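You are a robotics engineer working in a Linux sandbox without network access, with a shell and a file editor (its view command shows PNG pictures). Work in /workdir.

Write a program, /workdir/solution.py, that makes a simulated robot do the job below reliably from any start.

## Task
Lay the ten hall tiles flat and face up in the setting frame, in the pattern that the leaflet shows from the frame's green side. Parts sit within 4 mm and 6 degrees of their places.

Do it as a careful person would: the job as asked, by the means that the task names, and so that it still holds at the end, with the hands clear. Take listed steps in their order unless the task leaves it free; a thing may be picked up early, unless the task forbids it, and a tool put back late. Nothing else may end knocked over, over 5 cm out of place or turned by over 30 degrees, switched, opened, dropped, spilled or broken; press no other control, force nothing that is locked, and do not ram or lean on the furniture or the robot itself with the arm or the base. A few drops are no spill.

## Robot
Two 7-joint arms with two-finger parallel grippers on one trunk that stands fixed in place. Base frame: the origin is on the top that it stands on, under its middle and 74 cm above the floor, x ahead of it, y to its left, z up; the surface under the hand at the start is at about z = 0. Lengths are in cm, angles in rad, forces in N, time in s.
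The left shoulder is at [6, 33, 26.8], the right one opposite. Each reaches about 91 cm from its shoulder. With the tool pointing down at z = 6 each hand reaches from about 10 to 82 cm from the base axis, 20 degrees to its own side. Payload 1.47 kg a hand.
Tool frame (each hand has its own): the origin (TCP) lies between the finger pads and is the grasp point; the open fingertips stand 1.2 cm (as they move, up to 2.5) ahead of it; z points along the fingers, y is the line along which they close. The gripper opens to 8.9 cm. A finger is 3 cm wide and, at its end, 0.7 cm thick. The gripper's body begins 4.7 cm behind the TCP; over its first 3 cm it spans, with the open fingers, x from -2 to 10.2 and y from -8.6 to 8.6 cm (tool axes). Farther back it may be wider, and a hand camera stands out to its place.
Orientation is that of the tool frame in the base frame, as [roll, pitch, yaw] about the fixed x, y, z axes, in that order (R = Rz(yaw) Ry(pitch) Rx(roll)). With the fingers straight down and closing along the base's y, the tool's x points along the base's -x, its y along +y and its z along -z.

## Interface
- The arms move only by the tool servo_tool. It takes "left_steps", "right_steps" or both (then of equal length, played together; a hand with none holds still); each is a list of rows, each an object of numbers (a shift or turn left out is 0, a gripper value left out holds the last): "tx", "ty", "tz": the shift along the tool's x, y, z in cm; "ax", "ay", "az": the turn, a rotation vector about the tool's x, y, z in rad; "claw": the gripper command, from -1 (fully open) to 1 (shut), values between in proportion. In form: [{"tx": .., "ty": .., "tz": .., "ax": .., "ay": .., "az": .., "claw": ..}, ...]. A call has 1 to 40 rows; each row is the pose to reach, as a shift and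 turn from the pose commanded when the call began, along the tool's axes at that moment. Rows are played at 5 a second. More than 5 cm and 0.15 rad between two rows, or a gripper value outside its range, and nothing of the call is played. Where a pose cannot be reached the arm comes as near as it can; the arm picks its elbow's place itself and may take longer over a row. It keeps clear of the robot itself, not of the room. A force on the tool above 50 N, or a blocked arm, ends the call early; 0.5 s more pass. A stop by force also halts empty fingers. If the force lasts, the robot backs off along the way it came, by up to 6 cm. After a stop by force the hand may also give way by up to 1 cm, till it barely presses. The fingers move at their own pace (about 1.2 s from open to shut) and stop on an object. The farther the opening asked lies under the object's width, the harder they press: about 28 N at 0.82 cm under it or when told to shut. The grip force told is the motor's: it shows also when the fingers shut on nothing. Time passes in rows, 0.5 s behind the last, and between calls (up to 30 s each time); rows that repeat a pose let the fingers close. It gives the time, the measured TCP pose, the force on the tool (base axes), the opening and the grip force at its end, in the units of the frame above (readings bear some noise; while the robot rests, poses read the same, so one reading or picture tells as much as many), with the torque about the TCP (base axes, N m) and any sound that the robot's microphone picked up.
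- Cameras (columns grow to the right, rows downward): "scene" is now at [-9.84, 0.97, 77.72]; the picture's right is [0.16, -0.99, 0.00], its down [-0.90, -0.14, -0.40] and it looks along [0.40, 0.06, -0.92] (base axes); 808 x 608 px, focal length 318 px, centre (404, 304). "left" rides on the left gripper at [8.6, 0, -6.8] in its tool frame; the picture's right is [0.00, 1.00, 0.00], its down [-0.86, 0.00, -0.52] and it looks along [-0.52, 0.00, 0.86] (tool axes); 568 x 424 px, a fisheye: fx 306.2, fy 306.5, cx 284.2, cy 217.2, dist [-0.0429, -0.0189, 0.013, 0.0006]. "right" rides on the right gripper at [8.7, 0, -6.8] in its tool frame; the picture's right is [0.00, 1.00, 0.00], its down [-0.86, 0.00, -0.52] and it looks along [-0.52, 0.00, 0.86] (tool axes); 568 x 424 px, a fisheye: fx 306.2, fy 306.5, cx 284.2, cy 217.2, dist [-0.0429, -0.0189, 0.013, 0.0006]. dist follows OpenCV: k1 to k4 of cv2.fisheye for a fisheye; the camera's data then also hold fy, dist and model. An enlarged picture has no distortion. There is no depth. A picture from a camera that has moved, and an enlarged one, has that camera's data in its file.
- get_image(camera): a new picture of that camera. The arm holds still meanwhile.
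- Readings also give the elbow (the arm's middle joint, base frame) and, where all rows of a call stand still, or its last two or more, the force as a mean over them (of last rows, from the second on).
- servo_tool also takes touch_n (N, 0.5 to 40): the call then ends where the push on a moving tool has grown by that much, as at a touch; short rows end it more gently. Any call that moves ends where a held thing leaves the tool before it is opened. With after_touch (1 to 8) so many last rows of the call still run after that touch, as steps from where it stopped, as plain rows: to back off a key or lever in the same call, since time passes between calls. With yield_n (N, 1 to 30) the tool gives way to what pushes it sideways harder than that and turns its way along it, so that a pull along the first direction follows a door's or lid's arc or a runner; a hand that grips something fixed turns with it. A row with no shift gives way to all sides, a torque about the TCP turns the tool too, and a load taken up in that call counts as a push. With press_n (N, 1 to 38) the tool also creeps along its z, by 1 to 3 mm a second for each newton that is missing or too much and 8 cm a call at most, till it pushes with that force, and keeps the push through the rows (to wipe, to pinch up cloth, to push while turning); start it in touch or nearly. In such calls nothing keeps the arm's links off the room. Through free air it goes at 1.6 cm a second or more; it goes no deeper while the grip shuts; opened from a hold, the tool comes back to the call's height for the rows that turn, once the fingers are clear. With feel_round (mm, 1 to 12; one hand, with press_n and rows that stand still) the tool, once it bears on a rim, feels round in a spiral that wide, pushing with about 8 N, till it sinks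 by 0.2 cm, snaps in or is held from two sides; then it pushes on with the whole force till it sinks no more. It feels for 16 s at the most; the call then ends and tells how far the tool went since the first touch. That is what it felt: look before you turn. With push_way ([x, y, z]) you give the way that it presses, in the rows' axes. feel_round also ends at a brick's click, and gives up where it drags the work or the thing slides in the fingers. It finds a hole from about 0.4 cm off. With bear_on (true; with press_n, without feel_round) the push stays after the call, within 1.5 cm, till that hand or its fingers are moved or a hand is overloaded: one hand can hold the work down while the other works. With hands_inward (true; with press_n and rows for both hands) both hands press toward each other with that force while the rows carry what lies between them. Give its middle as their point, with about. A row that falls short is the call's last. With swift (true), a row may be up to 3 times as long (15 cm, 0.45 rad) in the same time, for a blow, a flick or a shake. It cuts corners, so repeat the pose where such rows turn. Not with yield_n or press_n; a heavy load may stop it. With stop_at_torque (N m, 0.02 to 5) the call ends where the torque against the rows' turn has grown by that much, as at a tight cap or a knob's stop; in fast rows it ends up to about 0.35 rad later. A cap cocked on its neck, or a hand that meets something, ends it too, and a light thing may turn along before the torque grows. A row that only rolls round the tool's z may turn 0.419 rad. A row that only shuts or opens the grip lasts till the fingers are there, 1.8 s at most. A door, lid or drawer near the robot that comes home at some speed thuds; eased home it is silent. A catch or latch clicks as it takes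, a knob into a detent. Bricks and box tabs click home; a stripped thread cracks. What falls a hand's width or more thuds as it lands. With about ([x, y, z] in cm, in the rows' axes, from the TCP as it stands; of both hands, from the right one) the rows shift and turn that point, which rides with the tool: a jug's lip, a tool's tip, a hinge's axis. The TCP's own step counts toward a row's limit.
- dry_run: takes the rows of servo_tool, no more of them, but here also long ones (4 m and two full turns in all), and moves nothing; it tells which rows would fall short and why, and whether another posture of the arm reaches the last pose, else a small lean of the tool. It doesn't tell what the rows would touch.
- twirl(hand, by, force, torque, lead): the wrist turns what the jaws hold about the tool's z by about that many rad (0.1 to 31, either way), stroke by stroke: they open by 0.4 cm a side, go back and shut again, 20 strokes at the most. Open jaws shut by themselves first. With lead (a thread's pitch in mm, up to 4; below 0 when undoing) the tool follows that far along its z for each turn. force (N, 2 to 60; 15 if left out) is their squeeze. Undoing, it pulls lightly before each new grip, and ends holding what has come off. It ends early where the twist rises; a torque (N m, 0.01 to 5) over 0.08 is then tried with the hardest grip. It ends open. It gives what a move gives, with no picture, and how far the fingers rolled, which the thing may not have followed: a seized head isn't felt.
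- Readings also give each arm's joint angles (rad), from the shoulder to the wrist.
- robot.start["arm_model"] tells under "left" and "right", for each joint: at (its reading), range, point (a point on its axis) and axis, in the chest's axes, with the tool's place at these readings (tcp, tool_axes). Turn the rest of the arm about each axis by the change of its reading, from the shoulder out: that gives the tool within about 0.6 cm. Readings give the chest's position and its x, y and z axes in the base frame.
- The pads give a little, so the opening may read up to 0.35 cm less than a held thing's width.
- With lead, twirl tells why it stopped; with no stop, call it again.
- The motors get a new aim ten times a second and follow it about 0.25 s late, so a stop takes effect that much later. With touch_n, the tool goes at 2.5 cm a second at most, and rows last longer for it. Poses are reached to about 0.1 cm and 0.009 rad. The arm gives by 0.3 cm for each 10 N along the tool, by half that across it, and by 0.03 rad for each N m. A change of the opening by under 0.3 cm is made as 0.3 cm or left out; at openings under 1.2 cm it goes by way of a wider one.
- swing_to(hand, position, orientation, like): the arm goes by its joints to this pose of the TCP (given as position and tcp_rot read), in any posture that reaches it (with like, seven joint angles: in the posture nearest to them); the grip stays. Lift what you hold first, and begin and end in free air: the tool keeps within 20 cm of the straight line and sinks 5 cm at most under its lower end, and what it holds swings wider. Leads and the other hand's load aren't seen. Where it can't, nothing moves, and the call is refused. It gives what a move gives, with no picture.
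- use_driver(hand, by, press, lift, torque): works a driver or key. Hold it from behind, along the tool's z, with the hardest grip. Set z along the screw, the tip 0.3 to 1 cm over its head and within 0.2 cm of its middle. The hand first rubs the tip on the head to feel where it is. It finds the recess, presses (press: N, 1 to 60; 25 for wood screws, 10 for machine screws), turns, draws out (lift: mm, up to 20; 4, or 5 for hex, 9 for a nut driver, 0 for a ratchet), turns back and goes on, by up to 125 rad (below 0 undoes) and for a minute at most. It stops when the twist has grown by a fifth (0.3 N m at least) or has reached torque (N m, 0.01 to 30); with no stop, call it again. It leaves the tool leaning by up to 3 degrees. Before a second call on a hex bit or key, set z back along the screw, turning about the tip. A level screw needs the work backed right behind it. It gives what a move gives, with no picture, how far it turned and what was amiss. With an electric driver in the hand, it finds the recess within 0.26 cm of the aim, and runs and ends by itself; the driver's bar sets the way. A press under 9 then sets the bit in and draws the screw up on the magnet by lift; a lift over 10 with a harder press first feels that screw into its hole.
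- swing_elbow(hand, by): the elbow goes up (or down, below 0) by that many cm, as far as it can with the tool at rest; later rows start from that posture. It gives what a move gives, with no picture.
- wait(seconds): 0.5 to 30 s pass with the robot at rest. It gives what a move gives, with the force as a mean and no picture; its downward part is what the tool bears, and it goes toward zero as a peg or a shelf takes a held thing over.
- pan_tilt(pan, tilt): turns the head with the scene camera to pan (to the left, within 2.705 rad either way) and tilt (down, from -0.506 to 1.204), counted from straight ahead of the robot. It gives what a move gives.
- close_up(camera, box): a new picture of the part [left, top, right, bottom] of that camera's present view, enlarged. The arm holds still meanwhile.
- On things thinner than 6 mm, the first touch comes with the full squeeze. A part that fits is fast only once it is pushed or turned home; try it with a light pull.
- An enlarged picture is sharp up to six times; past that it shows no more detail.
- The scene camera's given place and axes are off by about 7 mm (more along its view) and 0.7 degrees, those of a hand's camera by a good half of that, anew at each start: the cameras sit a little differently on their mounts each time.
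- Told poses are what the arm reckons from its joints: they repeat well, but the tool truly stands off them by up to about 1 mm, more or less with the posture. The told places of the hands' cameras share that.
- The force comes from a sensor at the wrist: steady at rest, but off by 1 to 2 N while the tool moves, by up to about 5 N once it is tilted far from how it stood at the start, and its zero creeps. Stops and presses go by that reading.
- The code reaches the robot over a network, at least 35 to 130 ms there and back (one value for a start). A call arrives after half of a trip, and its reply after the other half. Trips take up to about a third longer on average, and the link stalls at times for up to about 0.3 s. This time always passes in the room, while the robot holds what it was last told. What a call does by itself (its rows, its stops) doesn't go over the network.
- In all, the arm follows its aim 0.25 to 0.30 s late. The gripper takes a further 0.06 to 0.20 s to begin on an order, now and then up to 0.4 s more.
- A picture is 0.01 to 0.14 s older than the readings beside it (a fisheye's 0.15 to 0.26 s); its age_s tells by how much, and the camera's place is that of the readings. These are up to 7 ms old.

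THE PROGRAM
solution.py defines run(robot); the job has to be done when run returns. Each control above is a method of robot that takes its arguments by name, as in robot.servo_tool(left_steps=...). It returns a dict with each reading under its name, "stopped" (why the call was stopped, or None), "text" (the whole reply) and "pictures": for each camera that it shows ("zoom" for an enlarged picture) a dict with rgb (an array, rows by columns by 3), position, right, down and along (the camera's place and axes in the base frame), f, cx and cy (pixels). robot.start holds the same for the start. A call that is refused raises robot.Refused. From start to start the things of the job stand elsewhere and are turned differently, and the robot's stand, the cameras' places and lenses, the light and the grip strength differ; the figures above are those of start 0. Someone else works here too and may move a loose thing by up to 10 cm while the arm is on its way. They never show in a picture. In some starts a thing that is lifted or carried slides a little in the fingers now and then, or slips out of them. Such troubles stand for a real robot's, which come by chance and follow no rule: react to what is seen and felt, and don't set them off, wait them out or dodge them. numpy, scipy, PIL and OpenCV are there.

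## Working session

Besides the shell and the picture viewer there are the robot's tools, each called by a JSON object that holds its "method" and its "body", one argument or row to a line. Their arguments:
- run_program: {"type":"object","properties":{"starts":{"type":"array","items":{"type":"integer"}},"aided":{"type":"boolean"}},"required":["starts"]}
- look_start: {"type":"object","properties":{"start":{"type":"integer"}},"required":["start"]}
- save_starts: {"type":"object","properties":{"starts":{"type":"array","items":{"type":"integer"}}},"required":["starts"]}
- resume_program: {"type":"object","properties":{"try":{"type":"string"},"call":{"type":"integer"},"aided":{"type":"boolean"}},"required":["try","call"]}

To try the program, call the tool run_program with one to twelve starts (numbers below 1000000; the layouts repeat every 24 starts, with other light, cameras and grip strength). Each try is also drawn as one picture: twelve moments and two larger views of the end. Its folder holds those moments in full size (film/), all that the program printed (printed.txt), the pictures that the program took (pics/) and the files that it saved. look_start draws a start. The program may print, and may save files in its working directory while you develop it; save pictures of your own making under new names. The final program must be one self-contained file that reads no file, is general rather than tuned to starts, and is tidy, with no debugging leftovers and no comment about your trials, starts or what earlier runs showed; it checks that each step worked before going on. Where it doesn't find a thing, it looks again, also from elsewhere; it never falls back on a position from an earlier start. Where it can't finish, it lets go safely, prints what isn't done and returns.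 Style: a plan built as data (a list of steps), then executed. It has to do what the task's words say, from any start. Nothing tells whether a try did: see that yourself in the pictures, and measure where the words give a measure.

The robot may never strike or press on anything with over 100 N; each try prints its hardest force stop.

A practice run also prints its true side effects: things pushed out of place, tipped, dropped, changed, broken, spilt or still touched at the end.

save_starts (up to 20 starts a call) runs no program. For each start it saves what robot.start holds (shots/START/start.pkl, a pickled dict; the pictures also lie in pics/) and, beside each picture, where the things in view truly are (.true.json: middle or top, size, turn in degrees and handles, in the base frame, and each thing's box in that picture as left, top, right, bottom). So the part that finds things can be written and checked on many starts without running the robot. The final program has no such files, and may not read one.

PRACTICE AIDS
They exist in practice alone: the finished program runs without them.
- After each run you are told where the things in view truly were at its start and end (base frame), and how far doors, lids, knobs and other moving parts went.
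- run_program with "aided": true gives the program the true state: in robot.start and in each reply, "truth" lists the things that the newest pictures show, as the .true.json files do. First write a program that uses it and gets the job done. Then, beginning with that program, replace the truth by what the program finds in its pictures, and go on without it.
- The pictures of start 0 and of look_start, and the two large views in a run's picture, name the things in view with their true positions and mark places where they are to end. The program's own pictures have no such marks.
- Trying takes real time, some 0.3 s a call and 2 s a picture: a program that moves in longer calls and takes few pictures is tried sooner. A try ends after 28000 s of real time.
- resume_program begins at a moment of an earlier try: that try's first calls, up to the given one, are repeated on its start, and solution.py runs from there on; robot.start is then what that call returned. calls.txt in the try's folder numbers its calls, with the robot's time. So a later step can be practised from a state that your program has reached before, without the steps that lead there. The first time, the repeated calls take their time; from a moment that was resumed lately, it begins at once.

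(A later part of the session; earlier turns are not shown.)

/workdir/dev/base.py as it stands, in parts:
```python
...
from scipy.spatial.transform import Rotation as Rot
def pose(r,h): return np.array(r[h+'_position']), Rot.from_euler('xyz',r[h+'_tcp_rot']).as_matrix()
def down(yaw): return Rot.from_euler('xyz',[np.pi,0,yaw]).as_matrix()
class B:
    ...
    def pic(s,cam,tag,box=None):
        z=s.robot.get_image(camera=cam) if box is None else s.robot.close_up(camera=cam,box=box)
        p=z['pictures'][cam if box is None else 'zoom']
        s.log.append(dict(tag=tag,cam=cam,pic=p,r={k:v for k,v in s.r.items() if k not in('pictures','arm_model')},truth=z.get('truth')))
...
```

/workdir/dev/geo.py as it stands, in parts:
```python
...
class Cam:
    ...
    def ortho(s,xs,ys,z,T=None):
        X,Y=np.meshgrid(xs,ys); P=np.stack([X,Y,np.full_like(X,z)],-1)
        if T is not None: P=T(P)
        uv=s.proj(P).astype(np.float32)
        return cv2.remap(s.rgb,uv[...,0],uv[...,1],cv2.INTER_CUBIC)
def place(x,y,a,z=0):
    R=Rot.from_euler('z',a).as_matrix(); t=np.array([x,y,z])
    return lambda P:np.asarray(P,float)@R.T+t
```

{"method": "run_program", "body": {
  "starts": [0],
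  "aided": true
}}

```text
start 0: the program ran to its end; ended at 123 s after 120 calls; force stops 0; side effects: none; picture: runs/006_start0/film.png
truly, at the start (base frame, cm): tile setting frame middle [33.8, 0.6, 1.3], turned -89.0 degrees; red flower tile middle [41.4, -28.7, 0.8], turned -85.0 degrees; black mitred tile middle [13.2, 7.5, 0.8], turned -152.0 degrees; black mitred tile middle [21.2, -35.3, 0.8], turned 54.0 degrees; cream mitred tile middle [32.6, -20.1, 0.8], turned 150.0 degrees; cream mitred tile middle [31.0, 43.2, 0.8], turned 141.0 degrees; blue flower tile middle [19.6, 45.9, 0.8], turned -165.0 degrees; cream mitred tile middle [8.6, 24.3, 0.8], turned 173.0 degrees; cream mitred tile middle [14.2, -4.8, 0.8], turned 154.0 degrees; black mitred tile middle [36.0, 24.3, 0.8], turned 32.0 degrees; black mitred tile middle [13.7, -21.2, 0.8], turned 132.0 degrees; hall tile leaflet middle [62.0, -2.2, 13.3], turned -95.0 degrees; tile sealer tub middle [66.0, 57.0, 3.8], turned -76.0 degrees
truly, at the end (base frame, cm): tile setting frame middle [33.8, 0.6, 1.3], turned -89.0 degrees; red flower tile middle [41.3, -28.6, 0.8], turned -86.0 degrees; black mitred tile middle [13.2, 7.5, 0.8], turned -152.0 degrees; black mitred tile middle [21.2, -35.3, 0.8], turned 54.0 degrees; cream mitred tile middle [32.6, -20.0, 0.8], turned 150.0 degrees; cream mitred tile middle [31.0, 43.2, 0.8], turned 141.0 degrees; blue flower tile middle [19.6, 45.9, 0.8], turned -165.0 degrees; cream mitred tile middle [8.6, 24.3, 0.8], turned 173.0 degrees; cream mitred tile middle [14.2, -4.8, 0.8], turned 154.0 degrees; black mitred tile middle [36.0, 24.3, 0.8], turned 32.0 degrees; black mitred tile middle [13.7, -21.2, 0.8], turned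 132.0 degrees; hall tile leaflet middle [62.0, -2.2, 13.3], turned -95.0 degrees
 -0.017, -0.942, 2.498, -0.028, 0.651, -0.763]
ty out and back 1 [34.06, -4.95, 9.03] [3.136, 0.0, 1.572] [1.723, -0.014, -0.935, 2.496, -0.028, 0.651, -0.764]
ty out and back -1 [33.99, -5.01, 9.07] [3.138, 0.002, 1.571] [1.714, -0.019, -0.929, 2.498, -0.03, 0.654, -0.763]
ty out and back 1 [33.98, -4.98, 9.03] [3.136, 0.0, 1.572] [1.707, -0.017, -0.92, 2.498, -0.03, 0.651, -0.761]
tz out and back 1 [34.08, -4.91, 9.05] [3.136, 0.0, 1.572] [1.7, -0.016, -0.913, 2.496, -0.026, 0.651, -0.764]
tz out and back -1 [34.08, -4.9, 9.05] [-3.14, -0.002, 1.569] [1.693, -0.01, -0.908, 2.491, -0.01, 0.658, -0.777]
tz out and back 1 [34.01, -4.96, 9.06] [3.141, -0.003, 1.569] [1.686, -0.016, -0.902, 2.496, -0.017, 0.654, -0.771]
up [34.01, -4.98, 10.99] [3.141, -0.002, 1.571] [1.773, -0.099, -0.99, 2.477, -0.124, 0.723, -0.693]
down [34.02, -5.01, 9.1] [-3.14, -0.002, 1.569] [1.784, -0.017, -1.0, 2.494, -0.021, 0.658, -0.77]
up [34.01, -4.9, 10.98] [3.141, -0.002, 1.571] [1.765, -0.096, -0.981, 2.477, -0.119, 0.723, -0.695]
down [34.02, -4.94, 9.07] [-3.14, -0.002, 1.569] [1.775, -0.016, -0.991, 2.492, -0.017, 0.656, -0.771]
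up [34.02, -5.0, 11.04] [3.141, -0.002, 1.569] [1.754, -0.099, -0.97, 2.477, -0.12, 0.723, -0.695]
down [34.01, -4.94, 9.01] [-3.14, -0.002, 1.569] [1.766, -0.014, -0.981, 2.494, -0.016, 0.654, -0.773]
up [34.08, -5.0, 11.05] [3.141, -0.002, 1.569] [1.745, -0.098, -0.963, 2.477, -0.117, 0.724, -0.698]
slow down [34.02, -4.93, 9.07] [-3.14, -0.002, 1.569] [1.754, -0.014, -0.97, 2.494, -0.016, 0.656, -0.773]
up [34.01, -4.97, 10.99] [-3.14, -0.002, 1.571] [1.82, -0.106, -1.037, 2.477, -0.136, 0.724, -0.682]
slow down [34.03, -4.96, 9.05] [-3.14, -0.002, 1.569] [1.834, -0.017, -1.051, 2.494, -0.021, 0.656, -0.77]
still [34.03, -4.96, 9.06] [-3.14, -0.002, 1.569] [1.834, -0.017, -1.051, 2.494, -0.023, 0.656, -0.77]
gripped 56.4 [32.63, -20.07, 3.42] [-3.14, -0.002, 2.618] F [-0.1, 0.1, -0.1] w 2.48 27.6 None
lifted 58.0 [32.58, -20.18, 8.06] [-3.141, 0.0, 2.618] F [-0.1, 0.2, -1.1] w 2.48 27.6 None
 65.1 [32.71, 24.4, 30.01] [-2.897, 0.702, 2.215] F [-0.2, 0.1, -0.3] w 8.88 0.1 None
gripped 82.8 [41.46, -28.7, 3.16] [3.14, 0.004, -3.056] F [-1.0, 0.3, 0.2] w 4.99 27.8 None
lifted 84.5 [41.38, -28.7, 8.04] [3.14, 0.003, -3.058] F [-0.3, 0.3, -1.1] w 4.99 27.5 None
gripped 106.6 [22.91, -34.49, 11.61] [3.135, -0.012, -2.274] F [0.2, 0.1, -0.6] w 0.0 20.3 None
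lifted 107.4 [22.83, -34.43, 11.49] [3.138, -0.016, -2.269] F [0.0, 0.0, -0.6] w 0.0 20.1 None
```

```bash
cd /workdir; cut -c1-200 runs/006_start0/printed.txt | head -45; grep STOP runs/006_start0/printed.txt; python3 -c "
import cv2,numpy as np,pickle
L=pickle.load(open('runs/006_start0/log.pkl','rb'))
print([(i,l['tag']) for i,l in enumerate(L)])
f=[l['pic']['rgb'] for l in L]
sel=[f[i] for i in [1,3,5,10,12,14,18,6,15]]
cv2.imwrite('dev/v.png',np.vstack([np.hstack(sel[i*3:i*3+3]) for i in range(3)])[...,::-1])
"
```

```text
still [34.02, -4.95, 9.07] [3.136, 0.0, 1.572] [1.758, -0.019, -0.972, 2.496, -0.031, 0.653, -0.761]
tx+.03 [34.02, -4.96, 9.07] [3.136, 0.001, 1.572] [1.758, -0.017, -0.972, 2.496, -0.031, 0.653, -0.761]
tx+.03 [33.98, -4.83, 9.07] [3.136, 0.001, 1.572] [1.759, -0.014, -0.97, 2.494, -0.026, 0.653, -0.763]
tx+.03 [33.98, -4.85, 9.06] [3.136, 0.001, 1.572] [1.759, -0.016, -0.97, 2.494, -0.026, 0.653, -0.763]
tx+.03 [33.98, -4.85, 9.06] [3.136, 0.001, 1.572] [1.759, -0.016, -0.97, 2.494, -0.026, 0.653, -0.763]
tx+.03 [33.98, -4.85, 9.06] [3.136, 0.001, 1.572] [1.759, -0.016, -0.97, 2.494, -0.026, 0.653, -0.763]
tx+.03 [33.99, -4.75, 9.06] [3.136, 0.001, 1.572] [1.759, -0.012, -0.969, 2.492, -0.023, 0.653, -0.763]
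tx+.03 [33.99, -4.76, 9.06] [3.136, 0.001, 1.571] [1.759, -0.012, -0.969, 2.492, -0.023, 0.653, -0.763]
tx-.03 [33.99, -4.75, 9.06] [3.136, 0.001, 1.572] [1.759, -0.012, -0.969, 2.492, -0.023, 0.653, -0.763]
tx-.03 [33.99, -4.76, 9.06] [3.136, 0.001, 1.572] [1.759, -0.012, -0.969, 2.492, -0.023, 0.653, -0.763]
tx-.03 [33.99, -4.88, 9.04] [3.136, 0.001, 1.571] [1.758, -0.014, -0.97, 2.494, -0.026, 0.653, -0.763]
tx-.03 [33.98, -4.86, 9.04] [3.136, 0.001, 1.572] [1.758, -0.014, -0.97, 2.494, -0.026, 0.653, -0.763]
tx-.03 [33.98, -4.86, 9.04] [3.136, 0.001, 1.572] [1.758, -0.014, -0.97, 2.494, -0.026, 0.653, -0.763]
tx-.03 [34.02, -4.99, 9.05] [3.136, 0.001, 1.571] [1.756, -0.017, -0.97, 2.498, -0.03, 0.653, -0.761]
tx-.03 [34.02, -4.97, 9.06] [3.136, 0.001, 1.572] [1.756, -0.017, -0.97, 2.496, -0.03, 0.653, -0.761]
az+.003 [34.02, -4.97, 9.05] [3.136, 0.001, 1.572] [1.756, -0.017, -0.97, 2.496, -0.03, 0.653, -0.761]
az+.003 [34.02, -4.97, 9.05] [3.136, 0.002, 1.562] [1.756, -0.017, -0.97, 2.496, -0.03, 0.653, -0.752]
az+.003 [34.02, -4.97, 9.05] [3.136, 0.002, 1.564] [1.756, -0.017, -0.97, 2.496, -0.03, 0.653, -0.752]
az+.003 [34.02, -4.97, 9.05] [3.136, 0.002, 1.564] [1.756, -0.017, -0.97, 2.496, -0.03, 0.653, -0.752]
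az+.003 [34.02, -4.97, 9.05] [3.137, 0.002, 1.553] [1.756, -0.017, -0.969, 2.496, -0.03, 0.653, -0.744]
az+.003 [34.02, -4.97, 9.05] [3.137, 0.002, 1.555] [1.756, -0.017, -0.969, 2.496, -0.03, 0.653, -0.744]
az-.003 [34.02, -4.97, 9.05] [3.137, 0.002, 1.555] [1.756, -0.017, -0.969, 2.496, -0.03, 0.653, -0.744]
az-.003 [34.02, -4.97, 9.05] [3.137, 0.002, 1.555] [1.756, -0.017, -0.969, 2.496, -0.03, 0.653, -0.744]
az-.003 [34.02, -4.97, 9.05] [3.136, 0.0, 1.564] [1.754, -0.017, -0.969, 2.496, -0.03, 0.653, -0.754]
az-.003 [34.02, -4.97, 9.04] [3.136, 0.002, 1.564] [1.754, -0.017, -0.969, 2.496, -0.03, 0.653, -0.754]
az-.003 [34.02, -4.97, 9.04] [3.136, 0.002, 1.564] [1.754, -0.017, -0.969, 2.496, -0.03, 0.653, -0.754]
az-.003 [34.02, -4.97, 9.04] [3.136, 0.0, 1.572] [1.754, -0.017, -0.969, 2.498, -0.03, 0.651, -0.763]
tx out and back 1 [33.99, -4.96, 9.05] [3.136, 0.0, 1.572] [1.747, -0.019, -0.96, 2.498, -0.031, 0.651, -0.761]
tx out and back -1 [34.05, -4.95, 9.01] [3.136, 0.002, 1.571] [1.738, -0.012, -0.951, 2.496, -0.024, 0.651, -0.766]
tx out and back 1 [33.97, -4.89, 9.05] [3.136, 0.0, 1.572] [1.73, -0.017, -0.942, 2.498, -0.028, 0.651, -0.763]
ty out and back 1 [34.06, -4.95, 9.03] [3.136, 0.0, 1.572] [1.723, -0.014, -0.935, 2.496, -0.028, 0.651, -0.764]
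ty out and back -1 [33.99, -5.01, 9.07] [3.138, 0.002, 1.571] [1.714, -0.019, -0.929, 2.498, -0.03, 0.654, -0.763]
ty out and back 1 [33.98, -4.98, 9.03] [3.136, 0.0, 1.572] [1.707, -0.017, -0.92, 2.498, -0.03, 0.651, -0.761]
tz out and back 1 [34.08, -4.91, 9.05] [3.136, 0.0, 1.572] [1.7, -0.016, -0.913, 2.496, -0.026, 0.651, -0.764]
tz out and back -1 [34.08, -4.9, 9.05] [-3.14, -0.002, 1.569] [1.693, -0.01, -0.908, 2.491, -0.01, 0.658, -0.777]
tz out and back 1 [34.01, -4.96, 9.06] [3.141, -0.003, 1.569] [1.686, -0.016, -0.902, 2.496, -0.017, 0.654, -0.771]
up [34.01, -4.98, 10.99] [3.141, -0.002, 1.571] [1.773, -0.099, -0.99, 2.477, -0.124, 0.723, -0.693]
down [34.02, -5.01, 9.1] [-3.14, -0.002, 1.569] [1.784, -0.017, -1.0, 2.494, -0.021, 0.658, -0.77]
up [34.01, -4.9, 10.98] [3.141, -0.002, 1.571] [1.765, -0.096, -0.981, 2.477, -0.119, 0.723, -0.695]
down [34.02, -4.94, 9.07] [-3.14, -0.002, 1.569] [1.775, -0.016, -0.991, 2.492, -0.017, 0.656, -0.771]
up [34.02, -5.0, 11.04] [3.141, -0.002, 1.569] [1.754, -0.099, -0.97, 2.477, -0.12, 0.723, -0.695]
down [34.01, -4.94, 9.01] [-3.14, -0.002, 1.569] [1.766, -0.014, -0.981, 2.494, -0.016, 0.654, -0.773]
up [34.08, -5.0, 11.05] [3.141, -0.002, 1.569] [1.745, -0.098, -0.963, 2.477, -0.117, 0.724, -0.698]
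slow down [34.02, -4.93, 9.07] [-3.14, -0.002, 1.569] [1.754, -0.014, -0.97, 2.494, -0.016, 0.656, -0.773]
up [34.01, -4.97, 10.99] [-3.14, -0.002, 1.571] [1.82, -0.106, -1.037, 2.477, -0.136, 0.724, -0.682]
[(0, 'cream hover'), (1, 'cream hover'), (2, 'cream low'), (3, 'cream gripped'), (4, 'cream lifted'), (5, 'cream over'), (6, 'cream side'), (7, 'cream sidez'), (8, 'cream sidez'), (9, 'red hover'), (10, 'red hover'), (11, 'red low'), (12, 'red gripped'), (13, 'red lifted'), (14, 'red over'), (15, 'red side'), (16, 'red sidez'), (17, 'red sidez'), (18, 'black hover'), (19, 'black hover'), (20, 'black low'), (21, 'black gripped'), (22, 'black lifted'), (23, 'black over'), (24, 'black side'), (25, 'black sidez'), (26, 'black sidez')]
```

View /workdir/dev/v.png

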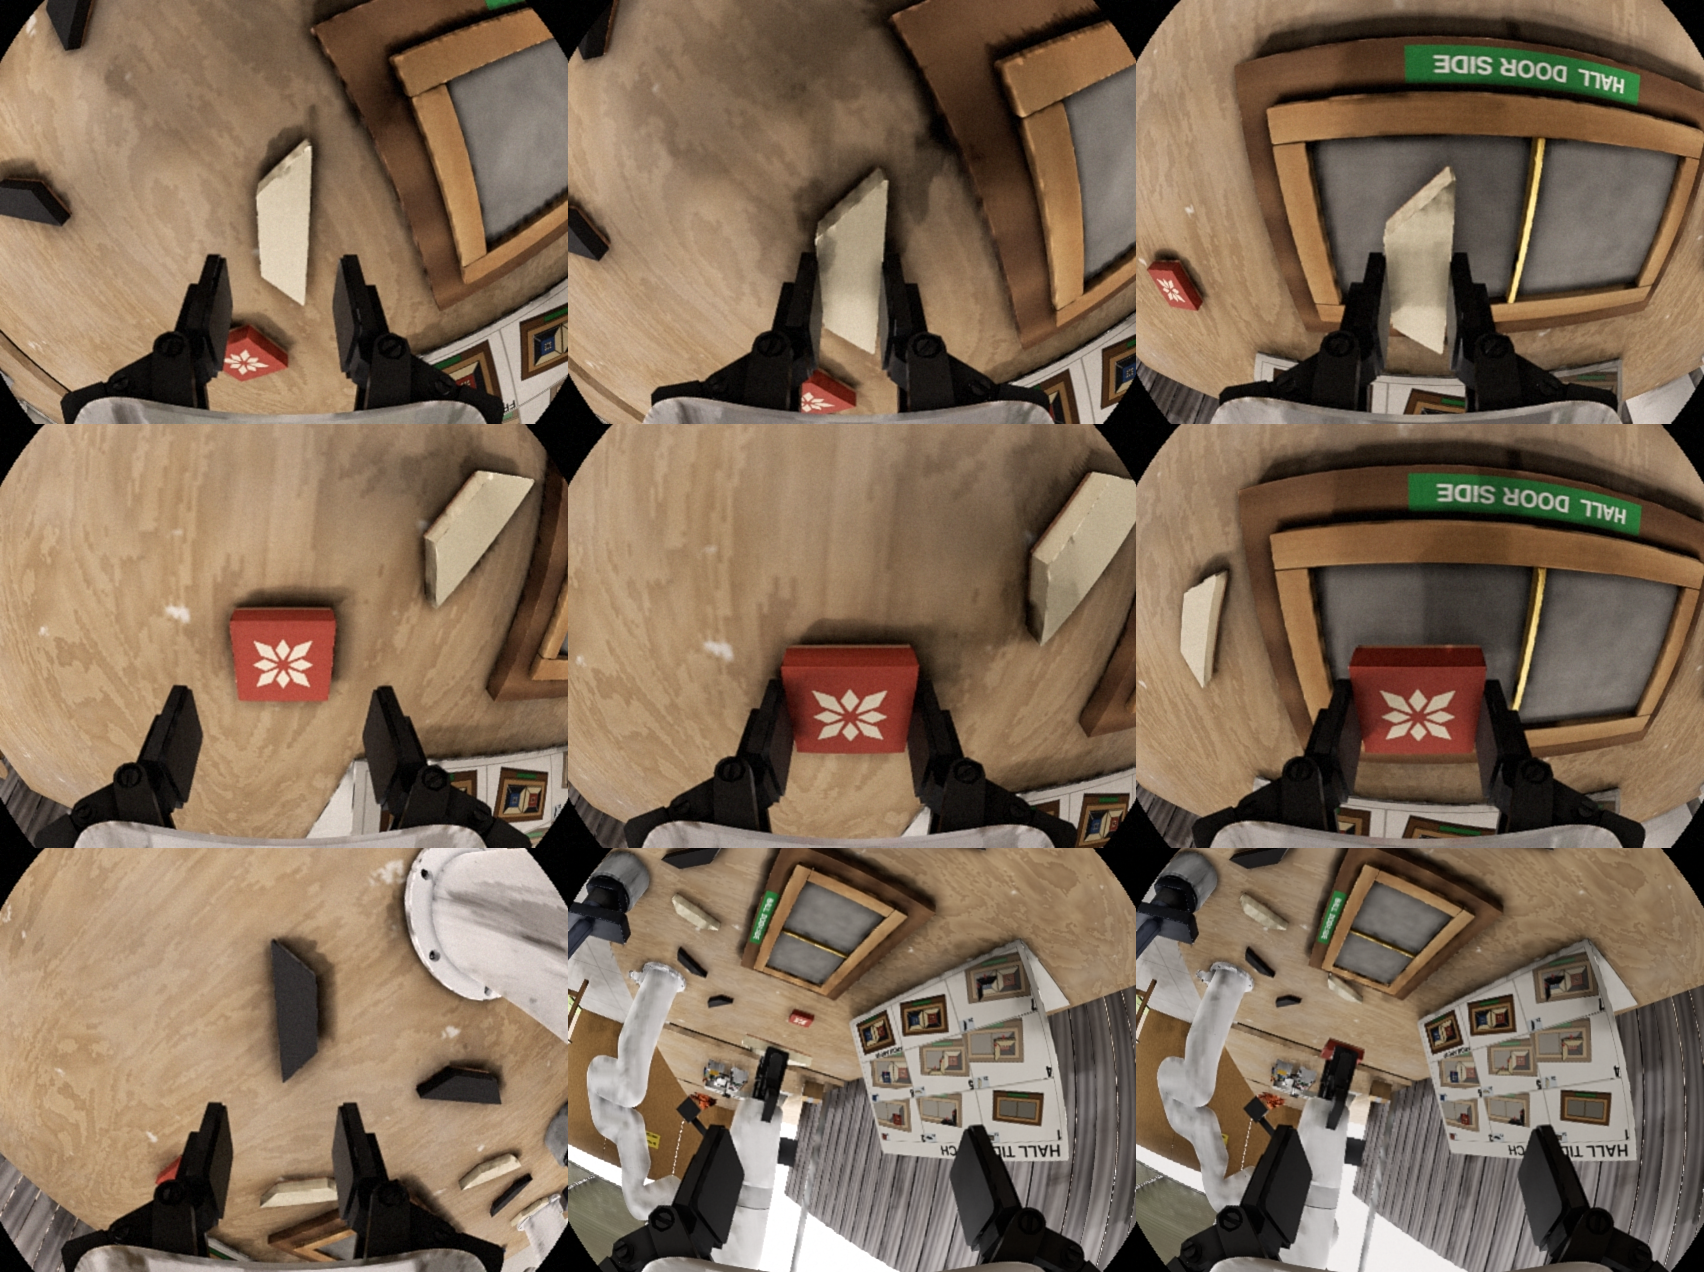

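```bash
cd /workdir; python3 -c "
import cv2,numpy as np,pickle
L=pickle.load(open('runs/006_start0/log.pkl','rb'))
f=[l['pic']['rgb'] for l in L]
sel=[f[i][100:330,0:400] for i in [7,8,16,17]]
sel=[cv2.resize(s,None,fx=2,fy=2,interpolation=cv2.INTER_CUBIC) for s in sel]
cv2.imwrite('dev/v.png',np.vstack([np.hstack(sel[i*2:i*2+2]) for i in range(2)])[...,::-1])
"; sed -n 60,85p runs/006_start0/calls.txt
```

```text
60 59.9 s servo_tool
61 59.9 s get_image
62 61.3 s servo_tool
63 64.3 s servo_tool
64 65.1 s servo_tool
65 65.2 s get_image
66 65.2 s close_up
67 66.0 s servo_tool
68 68.0 s servo_tool
69 68.1 s close_up
70 70.1 s servo_tool
71 71.7 s servo_tool
72 74.0 s servo_tool
73 75.5 s servo_tool
74 76.6 s servo_tool
75 78.5 s servo_tool
76 78.5 s get_image
77 79.5 s servo_tool
78 79.5 s get_image
79 81.0 s servo_tool
80 81.0 s get_image
81 82.8 s servo_tool
82 82.8 s get_image
83 84.5 s servo_tool
84 84.5 s get_image
85 86.9 s servo_tool
```

View /workdir/dev/v.png

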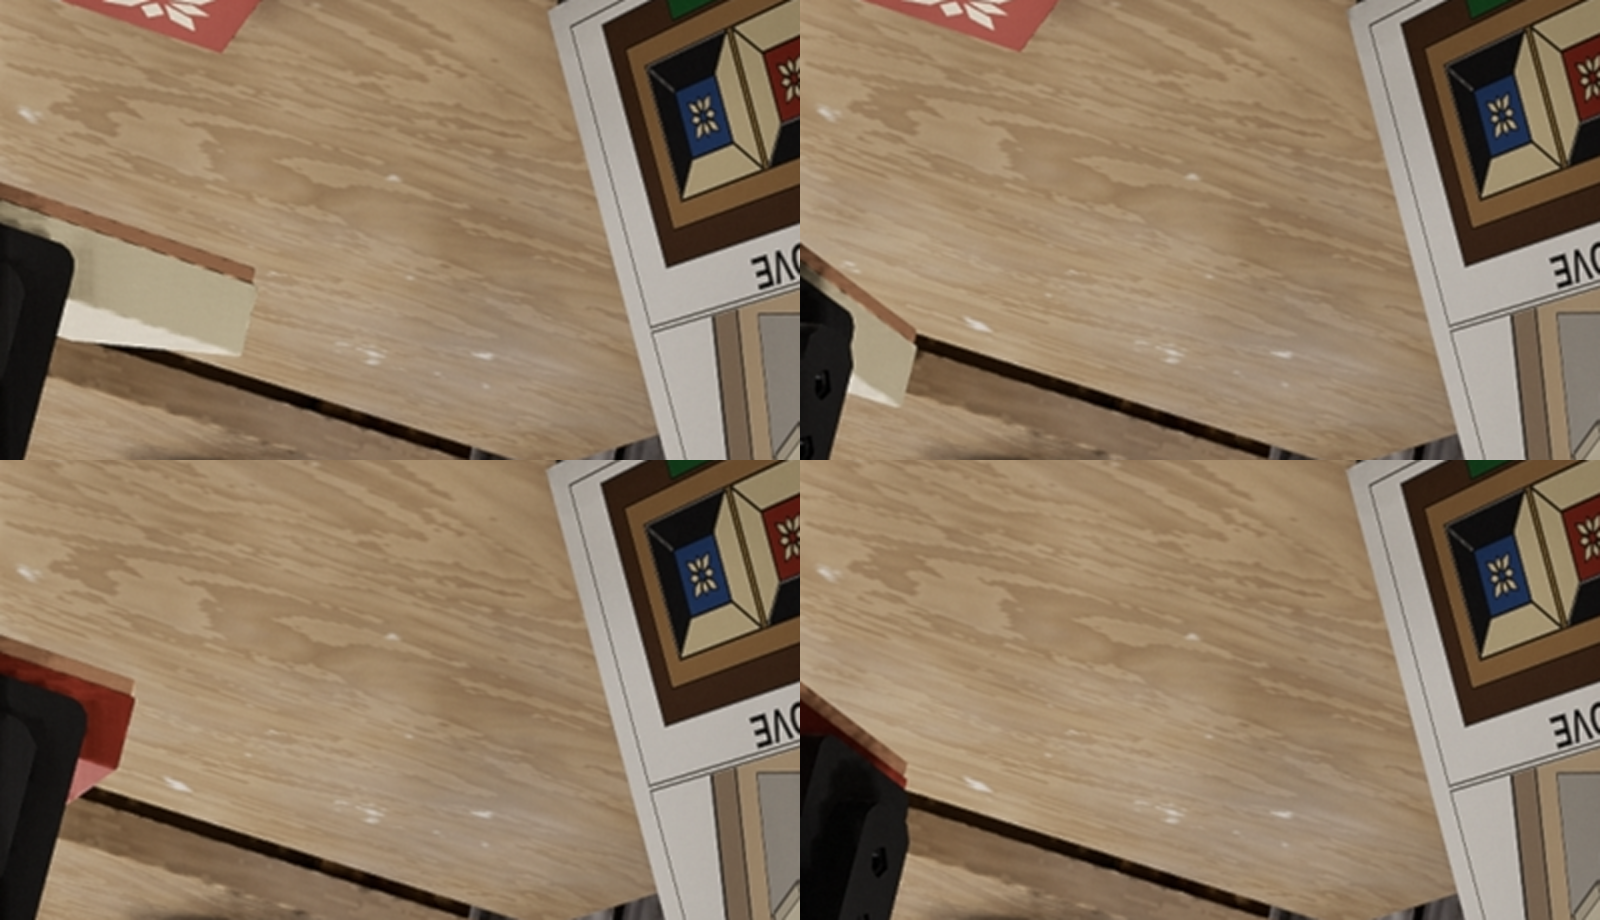

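```bash
cd /workdir/dev; cat > t3.py <<'E'
from geo import *
import json
out=[]
for s in range(24):
    d=pickle.load(open(f'../shots/{s}/start.pkl','rb'))
    c=Cam(d['pictures']['scene'])
    r=0.7
    im=c.ortho(np.arange(110,-120,-r),np.arange(120,-50,-r),0,lambda P:P[...,[1,0,2]])
    px=lambda x,y:(int((110-y)/r),int((120-x)/r))
    for h,y in(('left',33),('right',-33)):
        cv2.circle(im,px(6,y),int(72/r),(0,255,0),1)
        cv2.polylines(im,[np.array([px(6,y),px(*d[h+'_elbow'][:2]),px(*d[h+'_position'][:2])])],False,(255,0,0),1)
    for cam in ['scene']:
        for t in json.load(open(f'../shots/{s}/pics/000_{cam}.true.json'))['things']:
            if 'tile' in t['name'][-4:]: cv2.circle(im,px(*t['centre'][:2]),2,(255,0,255),-1)
            elif 'leaf' in t['name']:
                T=place(*t['centre'][:2],np.radians(t['yaw']))
                cv2.polylines(im,[np.array([px(*T([a*21,b*9.65,0])[:2]) for a,b in[(1,1),(1,-1),(-1,-1),(-1,1)]])],True,(0,0,255),1)
    cv2.putText(im,str(s),(5,20),0,0.7,(255,255,0),2)
    out.append(im)
cv2.imwrite('v.png',np.vstack([np.hstack(out[i*6:i*6+6]) for i in range(4)])[...,::-1])
E
python3 t3.py
```

```text
(no output)
```

View /workdir/dev/v.png

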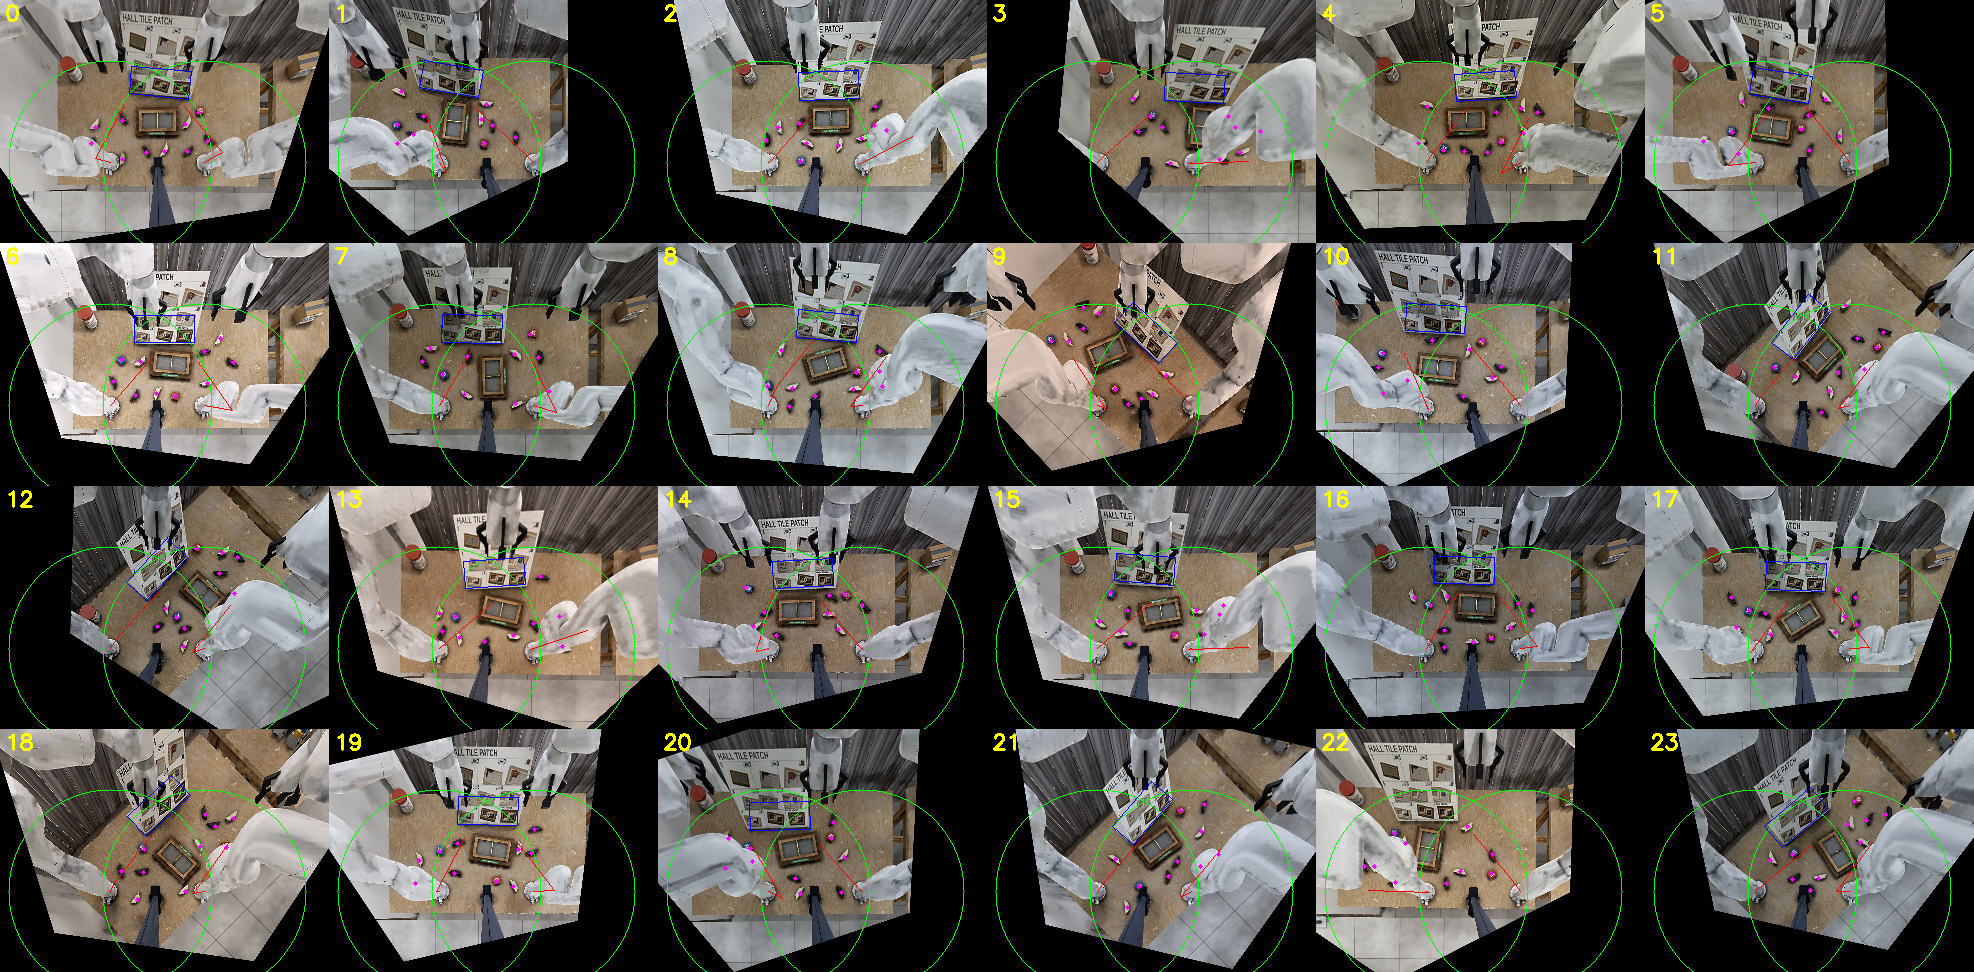

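```bash
cd /workdir; cat > dev/truth.py <<'E'
import json
def truth(s):
    th=[]
    for c in ['scene','left','right']:
        for t in json.load(open(f'/workdir/shots/{s}/pics/000_{c}.true.json'))['things']:
            if not any(t['name']==u['name'] and t['centre']==u['centre'] for u in th): th.append(t)
    return th
E
cat > dev/motion0.py <<'E'
import numpy as np, pickle
from scipy.spatial.transform import Rotation as Rot
def down(yaw): return Rot.from_euler('xyz',[np.pi,0,yaw]).as_matrix()
def wrap(a): return (a+np.pi)%(2*np.pi)-np.pi
class Arm:
    def __init__(s,B,name):
        s.B=B;s.n=name;s.side=1 if name=='left' else -1;s.base=np.array([6,33.*s.side]);s.sync()
    def meas(s): return np.array(s.B.r[s.n+'_position']),Rot.from_euler('xyz',s.B.r[s.n+'_tcp_rot']).as_matrix()
    def sync(s): s.p,s.R=s.meas()
    def polar(s,p,yaw,near=0):
        d=np.array(p[:2])-s.base; az=np.arctan2(d[1],d[0])
        return np.array([az,np.hypot(*d),p[2],near+wrap(yaw-az-near)])
    def q(s): return s.polar(s.p,np.arctan2(s.R[1,0],s.R[0,0]),s.side*s.B.r[s.n+'_joint angles'][6])
    def pose(s,q): return np.r_[s.base+q[1]*np.array([np.cos(q[0]),np.sin(q[0])]),q[2]],down(q[0]+q[3])
    def rows(s,qs,step,turn,claw=None):
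        rows=[];a=s.q()
        for b in qs:
            b=np.array(b,float);d=b-a
            n=int(max(np.linalg.norm([d[0]*max(a[1],b[1]),d[1],d[2]])/step,abs(d[0]+d[3])/turn))+1
            for i in range(1,n+1):
                p,R=s.pose(a+d*i/n); t=s.R.T@(p-s.p); w=Rot.from_matrix(s.R.T@R).as_rotvec()
                row=dict(zip(['tx','ty','tz','ax','ay','az'],map(float,np.r_[t,w])))
                if claw is not None: row['claw']=claw
                rows.append(row)
            a=b
        return rows
    def go(s,qs,claw=None):
        for q in qs:
            rows=s.rows([q],3.5,0.13,claw)
            assert len(rows)<=40,len(rows)
            r=s.B.r=s.B.robot.servo_tool(**{s.n+'_steps':rows})
            s.p,s.R=s.pose(q); p,R=s.meas()
            if np.linalg.norm(p-s.p)>0.3 or r['stopped']: print('SHORT',q,r['text']); s.sync()
    def dry(s,qs,claw=None):
        return s.B.robot.dry_run(**{s.n+'_steps':s.rows(qs,14,0.5,claw)})['text']
    def show(s,tag=''):
        r=s.B.r;q=s.q(); e=np.array(r[s.n+'_elbow'][:2])-s.base
        print(tag,s.n,q.round(2),r[s.n+'_joint angles'],'elbow rad %.0f lat %.0f z %.0f'%(e@[np.cos(q[0]),np.sin(q[0])],e@[-np.sin(q[0]),np.cos(q[0])],r[s.n+'_elbow'][2]),(s.meas()[0]-s.p).round(2),Rot.from_matrix(s.R.T@s.meas()[1]).as_rotvec().round(3))
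class B:
    def __init__(s,robot):
        s.robot=robot; s.r=robot.start; s.log=[]; s.L=Arm(s,'left'); s.R=Arm(s,'right')
    def pic(s,cam,tag,box=None):
        z=s.robot.get_image(camera=cam) if box is None else s.robot.close_up(camera=cam,box=box)
        p=z['pictures'][cam if box is None else 'zoom']
        s.log.append(dict(tag=tag,cam=cam,pic=p,r={k:v for k,v in s.r.items() if k not in('pictures','arm_model')},truth=z.get('truth')))
    def save(s): pickle.dump(s.log,open('log.pkl','wb'))
E
cat dev/motion0.py > solution.py; cd dev; python3 - >> ../solution.py <<'E'
from truth import truth
T=[(s,t['name'][:3],t['centre'][0],t['centre'][1],t['yaw']) for s in range(24) for t in truth(s) if t['name'].endswith('tile')]
print('TILES=',T)
E
cd ..; cat >> solution.py <<'E'
def run(robot):
    np.set_printoptions(precision=3,suppress=True,linewidth=200)
    b=B(robot)
    for a in (b.L,b.R):
        a.show('start'); q=a.q()
        a.go([[q[0],32,45,q[3]]]); a.show()
        a.go([[-0.4*a.side,22,55,0]],claw=0); a.show('park')
    b.pic('left','park'); b.pic('right','park')
    b.r=robot.pan_tilt(pan=0,tilt=1.1); b.pic('scene','park')
    a=b.R
    # elbow against wrist turn
    a.go([[0.3,40,20,0]]); a.show()
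    for f in [1,2,2.5,2.8,3.1,3.3,2,0,-1.5,-2.5,-2.8,-3.1,-3.3,-2,0]:
        a.go([[0.3,40,20,f]]); a.show()
    # look at the post
    a.go([[0.9,40,25,1.8]]); b.pic('right','post')
    a.go([[1.1,22,14,0.4+np.pi-0.6]]); a.show(); b.pic('right','post')
    a.go([[0.9,40,25,1.8]])
    a.go([[-0.4*a.side,22,55,0]]); a.show('park')
    for s,k,x,y,yaw in TILES:
        res=[]
        d=min(np.hypot(x-6,y-33),np.hypot(x-6,y+33))
        if 26<d<62 and np.hypot(x,y)>20: continue
        for a in (b.L,b.R):
            if np.hypot(*(a.base-[x,y]))>75: continue
            for f in ([0,180] if k in('bla','cre') else [0,90,180,270]):
                q=a.polar([x,y,3.4],np.radians(yaw+f))
                zmax=2+np.sqrt(max(0,64**2-(q[1]-7.6)**2))
                hi=q.copy(); hi[2]=max(8,min(25,zmax-2))
                mid=hi.copy(); mid[0]=np.clip(q[0],-0.9,0.9); mid[1]=np.clip(q[1],30,55); mid[2]=30
                t=a.dry([mid,hi,q],claw=0 if k in('bla','cre') else -0.6)
                res.append(t.startswith('every'))
                print('   ',a.n,q.round(2),t[:260])
        print(s,k,x,y,yaw,'NONE' if not any(res) else sum(res))
    b.save()
E
```

```text
(no output)
```

{"method": "run_program", "body": {
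  "starts": [0],
  "aided": true
}}

```text
start 0: the program ran to its end; ended at 85 s after 488 calls; force stops 0; side effects: none; picture: runs/007_start0/film.png
truly, at the start (base frame, cm): tile setting frame middle [33.8, 0.6, 1.3], turned -89.0 degrees; red flower tile middle [41.4, -28.7, 0.8], turned -85.0 degrees; black mitred tile middle [13.2, 7.5, 0.8], turned -152.0 degrees; black mitred tile middle [21.2, -35.3, 0.8], turned 54.0 degrees; cream mitred tile middle [32.6, -20.1, 0.8], turned 150.0 degrees; cream mitred tile middle [31.0, 43.2, 0.8], turned 141.0 degrees; blue flower tile middle [19.6, 45.9, 0.8], turned -165.0 degrees; cream mitred tile middle [8.6, 24.3, 0.8], turned 173.0 degrees; cream mitred tile middle [14.2, -4.8, 0.8], turned 154.0 degrees; black mitred tile middle [36.0, 24.3, 0.8], turned 32.0 degrees; black mitred tile middle [13.7, -21.2, 0.8], turned 132.0 degrees; hall tile leaflet middle [62.0, -2.2, 13.3], turned -95.0 degrees; tile sealer tub middle [66.0, 57.0, 3.8], turned -76.0 degrees
truly, at the end (base frame, cm): tile setting frame middle [33.8, 0.6, 1.3], turned -89.0 degrees; red flower tile middle [41.4, -28.7, 0.8], turned -85.0 degrees; black mitred tile middle [13.2, 7.5, 0.8], turned -152.0 degrees; black mitred tile middle [21.2, -35.3, 0.8], turned 54.0 degrees; cream mitred tile middle [32.6, -20.1, 0.8], turned 150.0 degrees; cream mitred tile middle [31.0, 43.2, 0.8], turned 141.0 degrees; blue flower tile middle [19.6, 45.9, 0.8], turned -165.0 degrees; cream mitred tile middle [8.6, 24.3, 0.8], turned 173.0 degrees; cream mitred tile middle [14.2, -4.8, 0.8], turned 154.0 degrees; black mitred tile middle [36.0, 24.3, 0.8], turned 32.0 degrees; black mitred tile middle [13.7,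 -21.2, 0.8], turned 132.0 degrees
(1 is at the shoulder); short by 4.6 cm and 0.0 rad; another posture of the arm reaches the last pose)
    right [ 1.45 52.37  3.4  -1.24] every row is in reach
    right [ 1.45 52.37  3.4   1.9 ] every row is in reach
22 bla 12.2 19.0 12.0 2
    left [ 1.28 22.68  3.4   0.77] every row is in reach
    left [ 1.28 22.68  3.4  -2.38] every row is in reach
22 bla 12.6 54.7 117.0 2
    right [-0.06 63.3   3.4   0.11] every row is in reach
    right [-0.06 63.3   3.4   1.68] every row is in reach
    right [-0.06 63.3   3.4  -3.03] every row is in reach
    right [-0.06 63.3   3.4  -1.46] every row is in reach
23 red 69.2 -36.6 3.0 4
    left [-1.25 27.61  3.4  -2.97] every row is in reach
    left [-1.25 27.61  3.4   0.17] every row is in reach
    right [ 1.36 40.74  3.4   0.7 ] every row is in reach
    right [ 1.36 40.74  3.4  -2.44] every row is in reach
23 bla 14.7 6.8 118.0 4
    left [-0.45 24.37  3.4   0.94] every row is in reach
    left [-0.45 24.37  3.4  -2.2 ] every row is in reach
    right [ 1.19 59.48  3.4  -0.71] right hand would fall short: row 6, 7 (row 6: the arm would meet the other arm; short by 3.4 cm and 0.052 rad; another posture of the arm reaches the last pose)
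    right [ 1.19 59.48  3.4   2.44] right hand would fall short: row 8, 9, 10 (row 8: the arm would meet the other arm; short by 3.6 cm and 2.409 rad; another posture of the arm reaches the last pose)
23 cre 27.9 22.3 28.0 2
    left [-1.36 45.5   3.4  -3.09] every row is in reach
    left [-1.36 45.5   3.4   0.05] every row is in reach
    right [ 1.15 23.51  3.4   0.68] every row is in reach
    right [ 1.15 23.51  3.4  -2.46] every row is in reach
23 cre 15.5 -11.5 105.0 4
    left [-1.55 38.91  3.4  -1.19] left hand would fall short: row 8 (row 8: the arm would meet the robot's body; short by 2.7 cm and 0.0 rad; no clear posture reaches the last pose from here)
    left [-1.55 38.91  3.4   1.95] left hand would fall short: row 7 (row 7: the arm would meet the robot's body; short by 2.5 cm and 0.0 rad; no clear posture reaches the last pose from here)
    right [ 1.54 27.11  3.4   2.  ] right hand would fall short: row 8, 9 (row 8: joint 2, 7 at its end (1 is at the shoulder); short by 3.7 cm and 0.0 rad; no clear posture reaches the last pose from here)
    right [ 1.54 27.11  3.4  -1.14] right hand would fall short: row 7 (row 7: the arm would meet the robot's body; short by 1.2 cm and 0.0 rad; no clear posture reaches the last pose from here)
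23 bla 6.7 -5.9 -157.0 NONE
```

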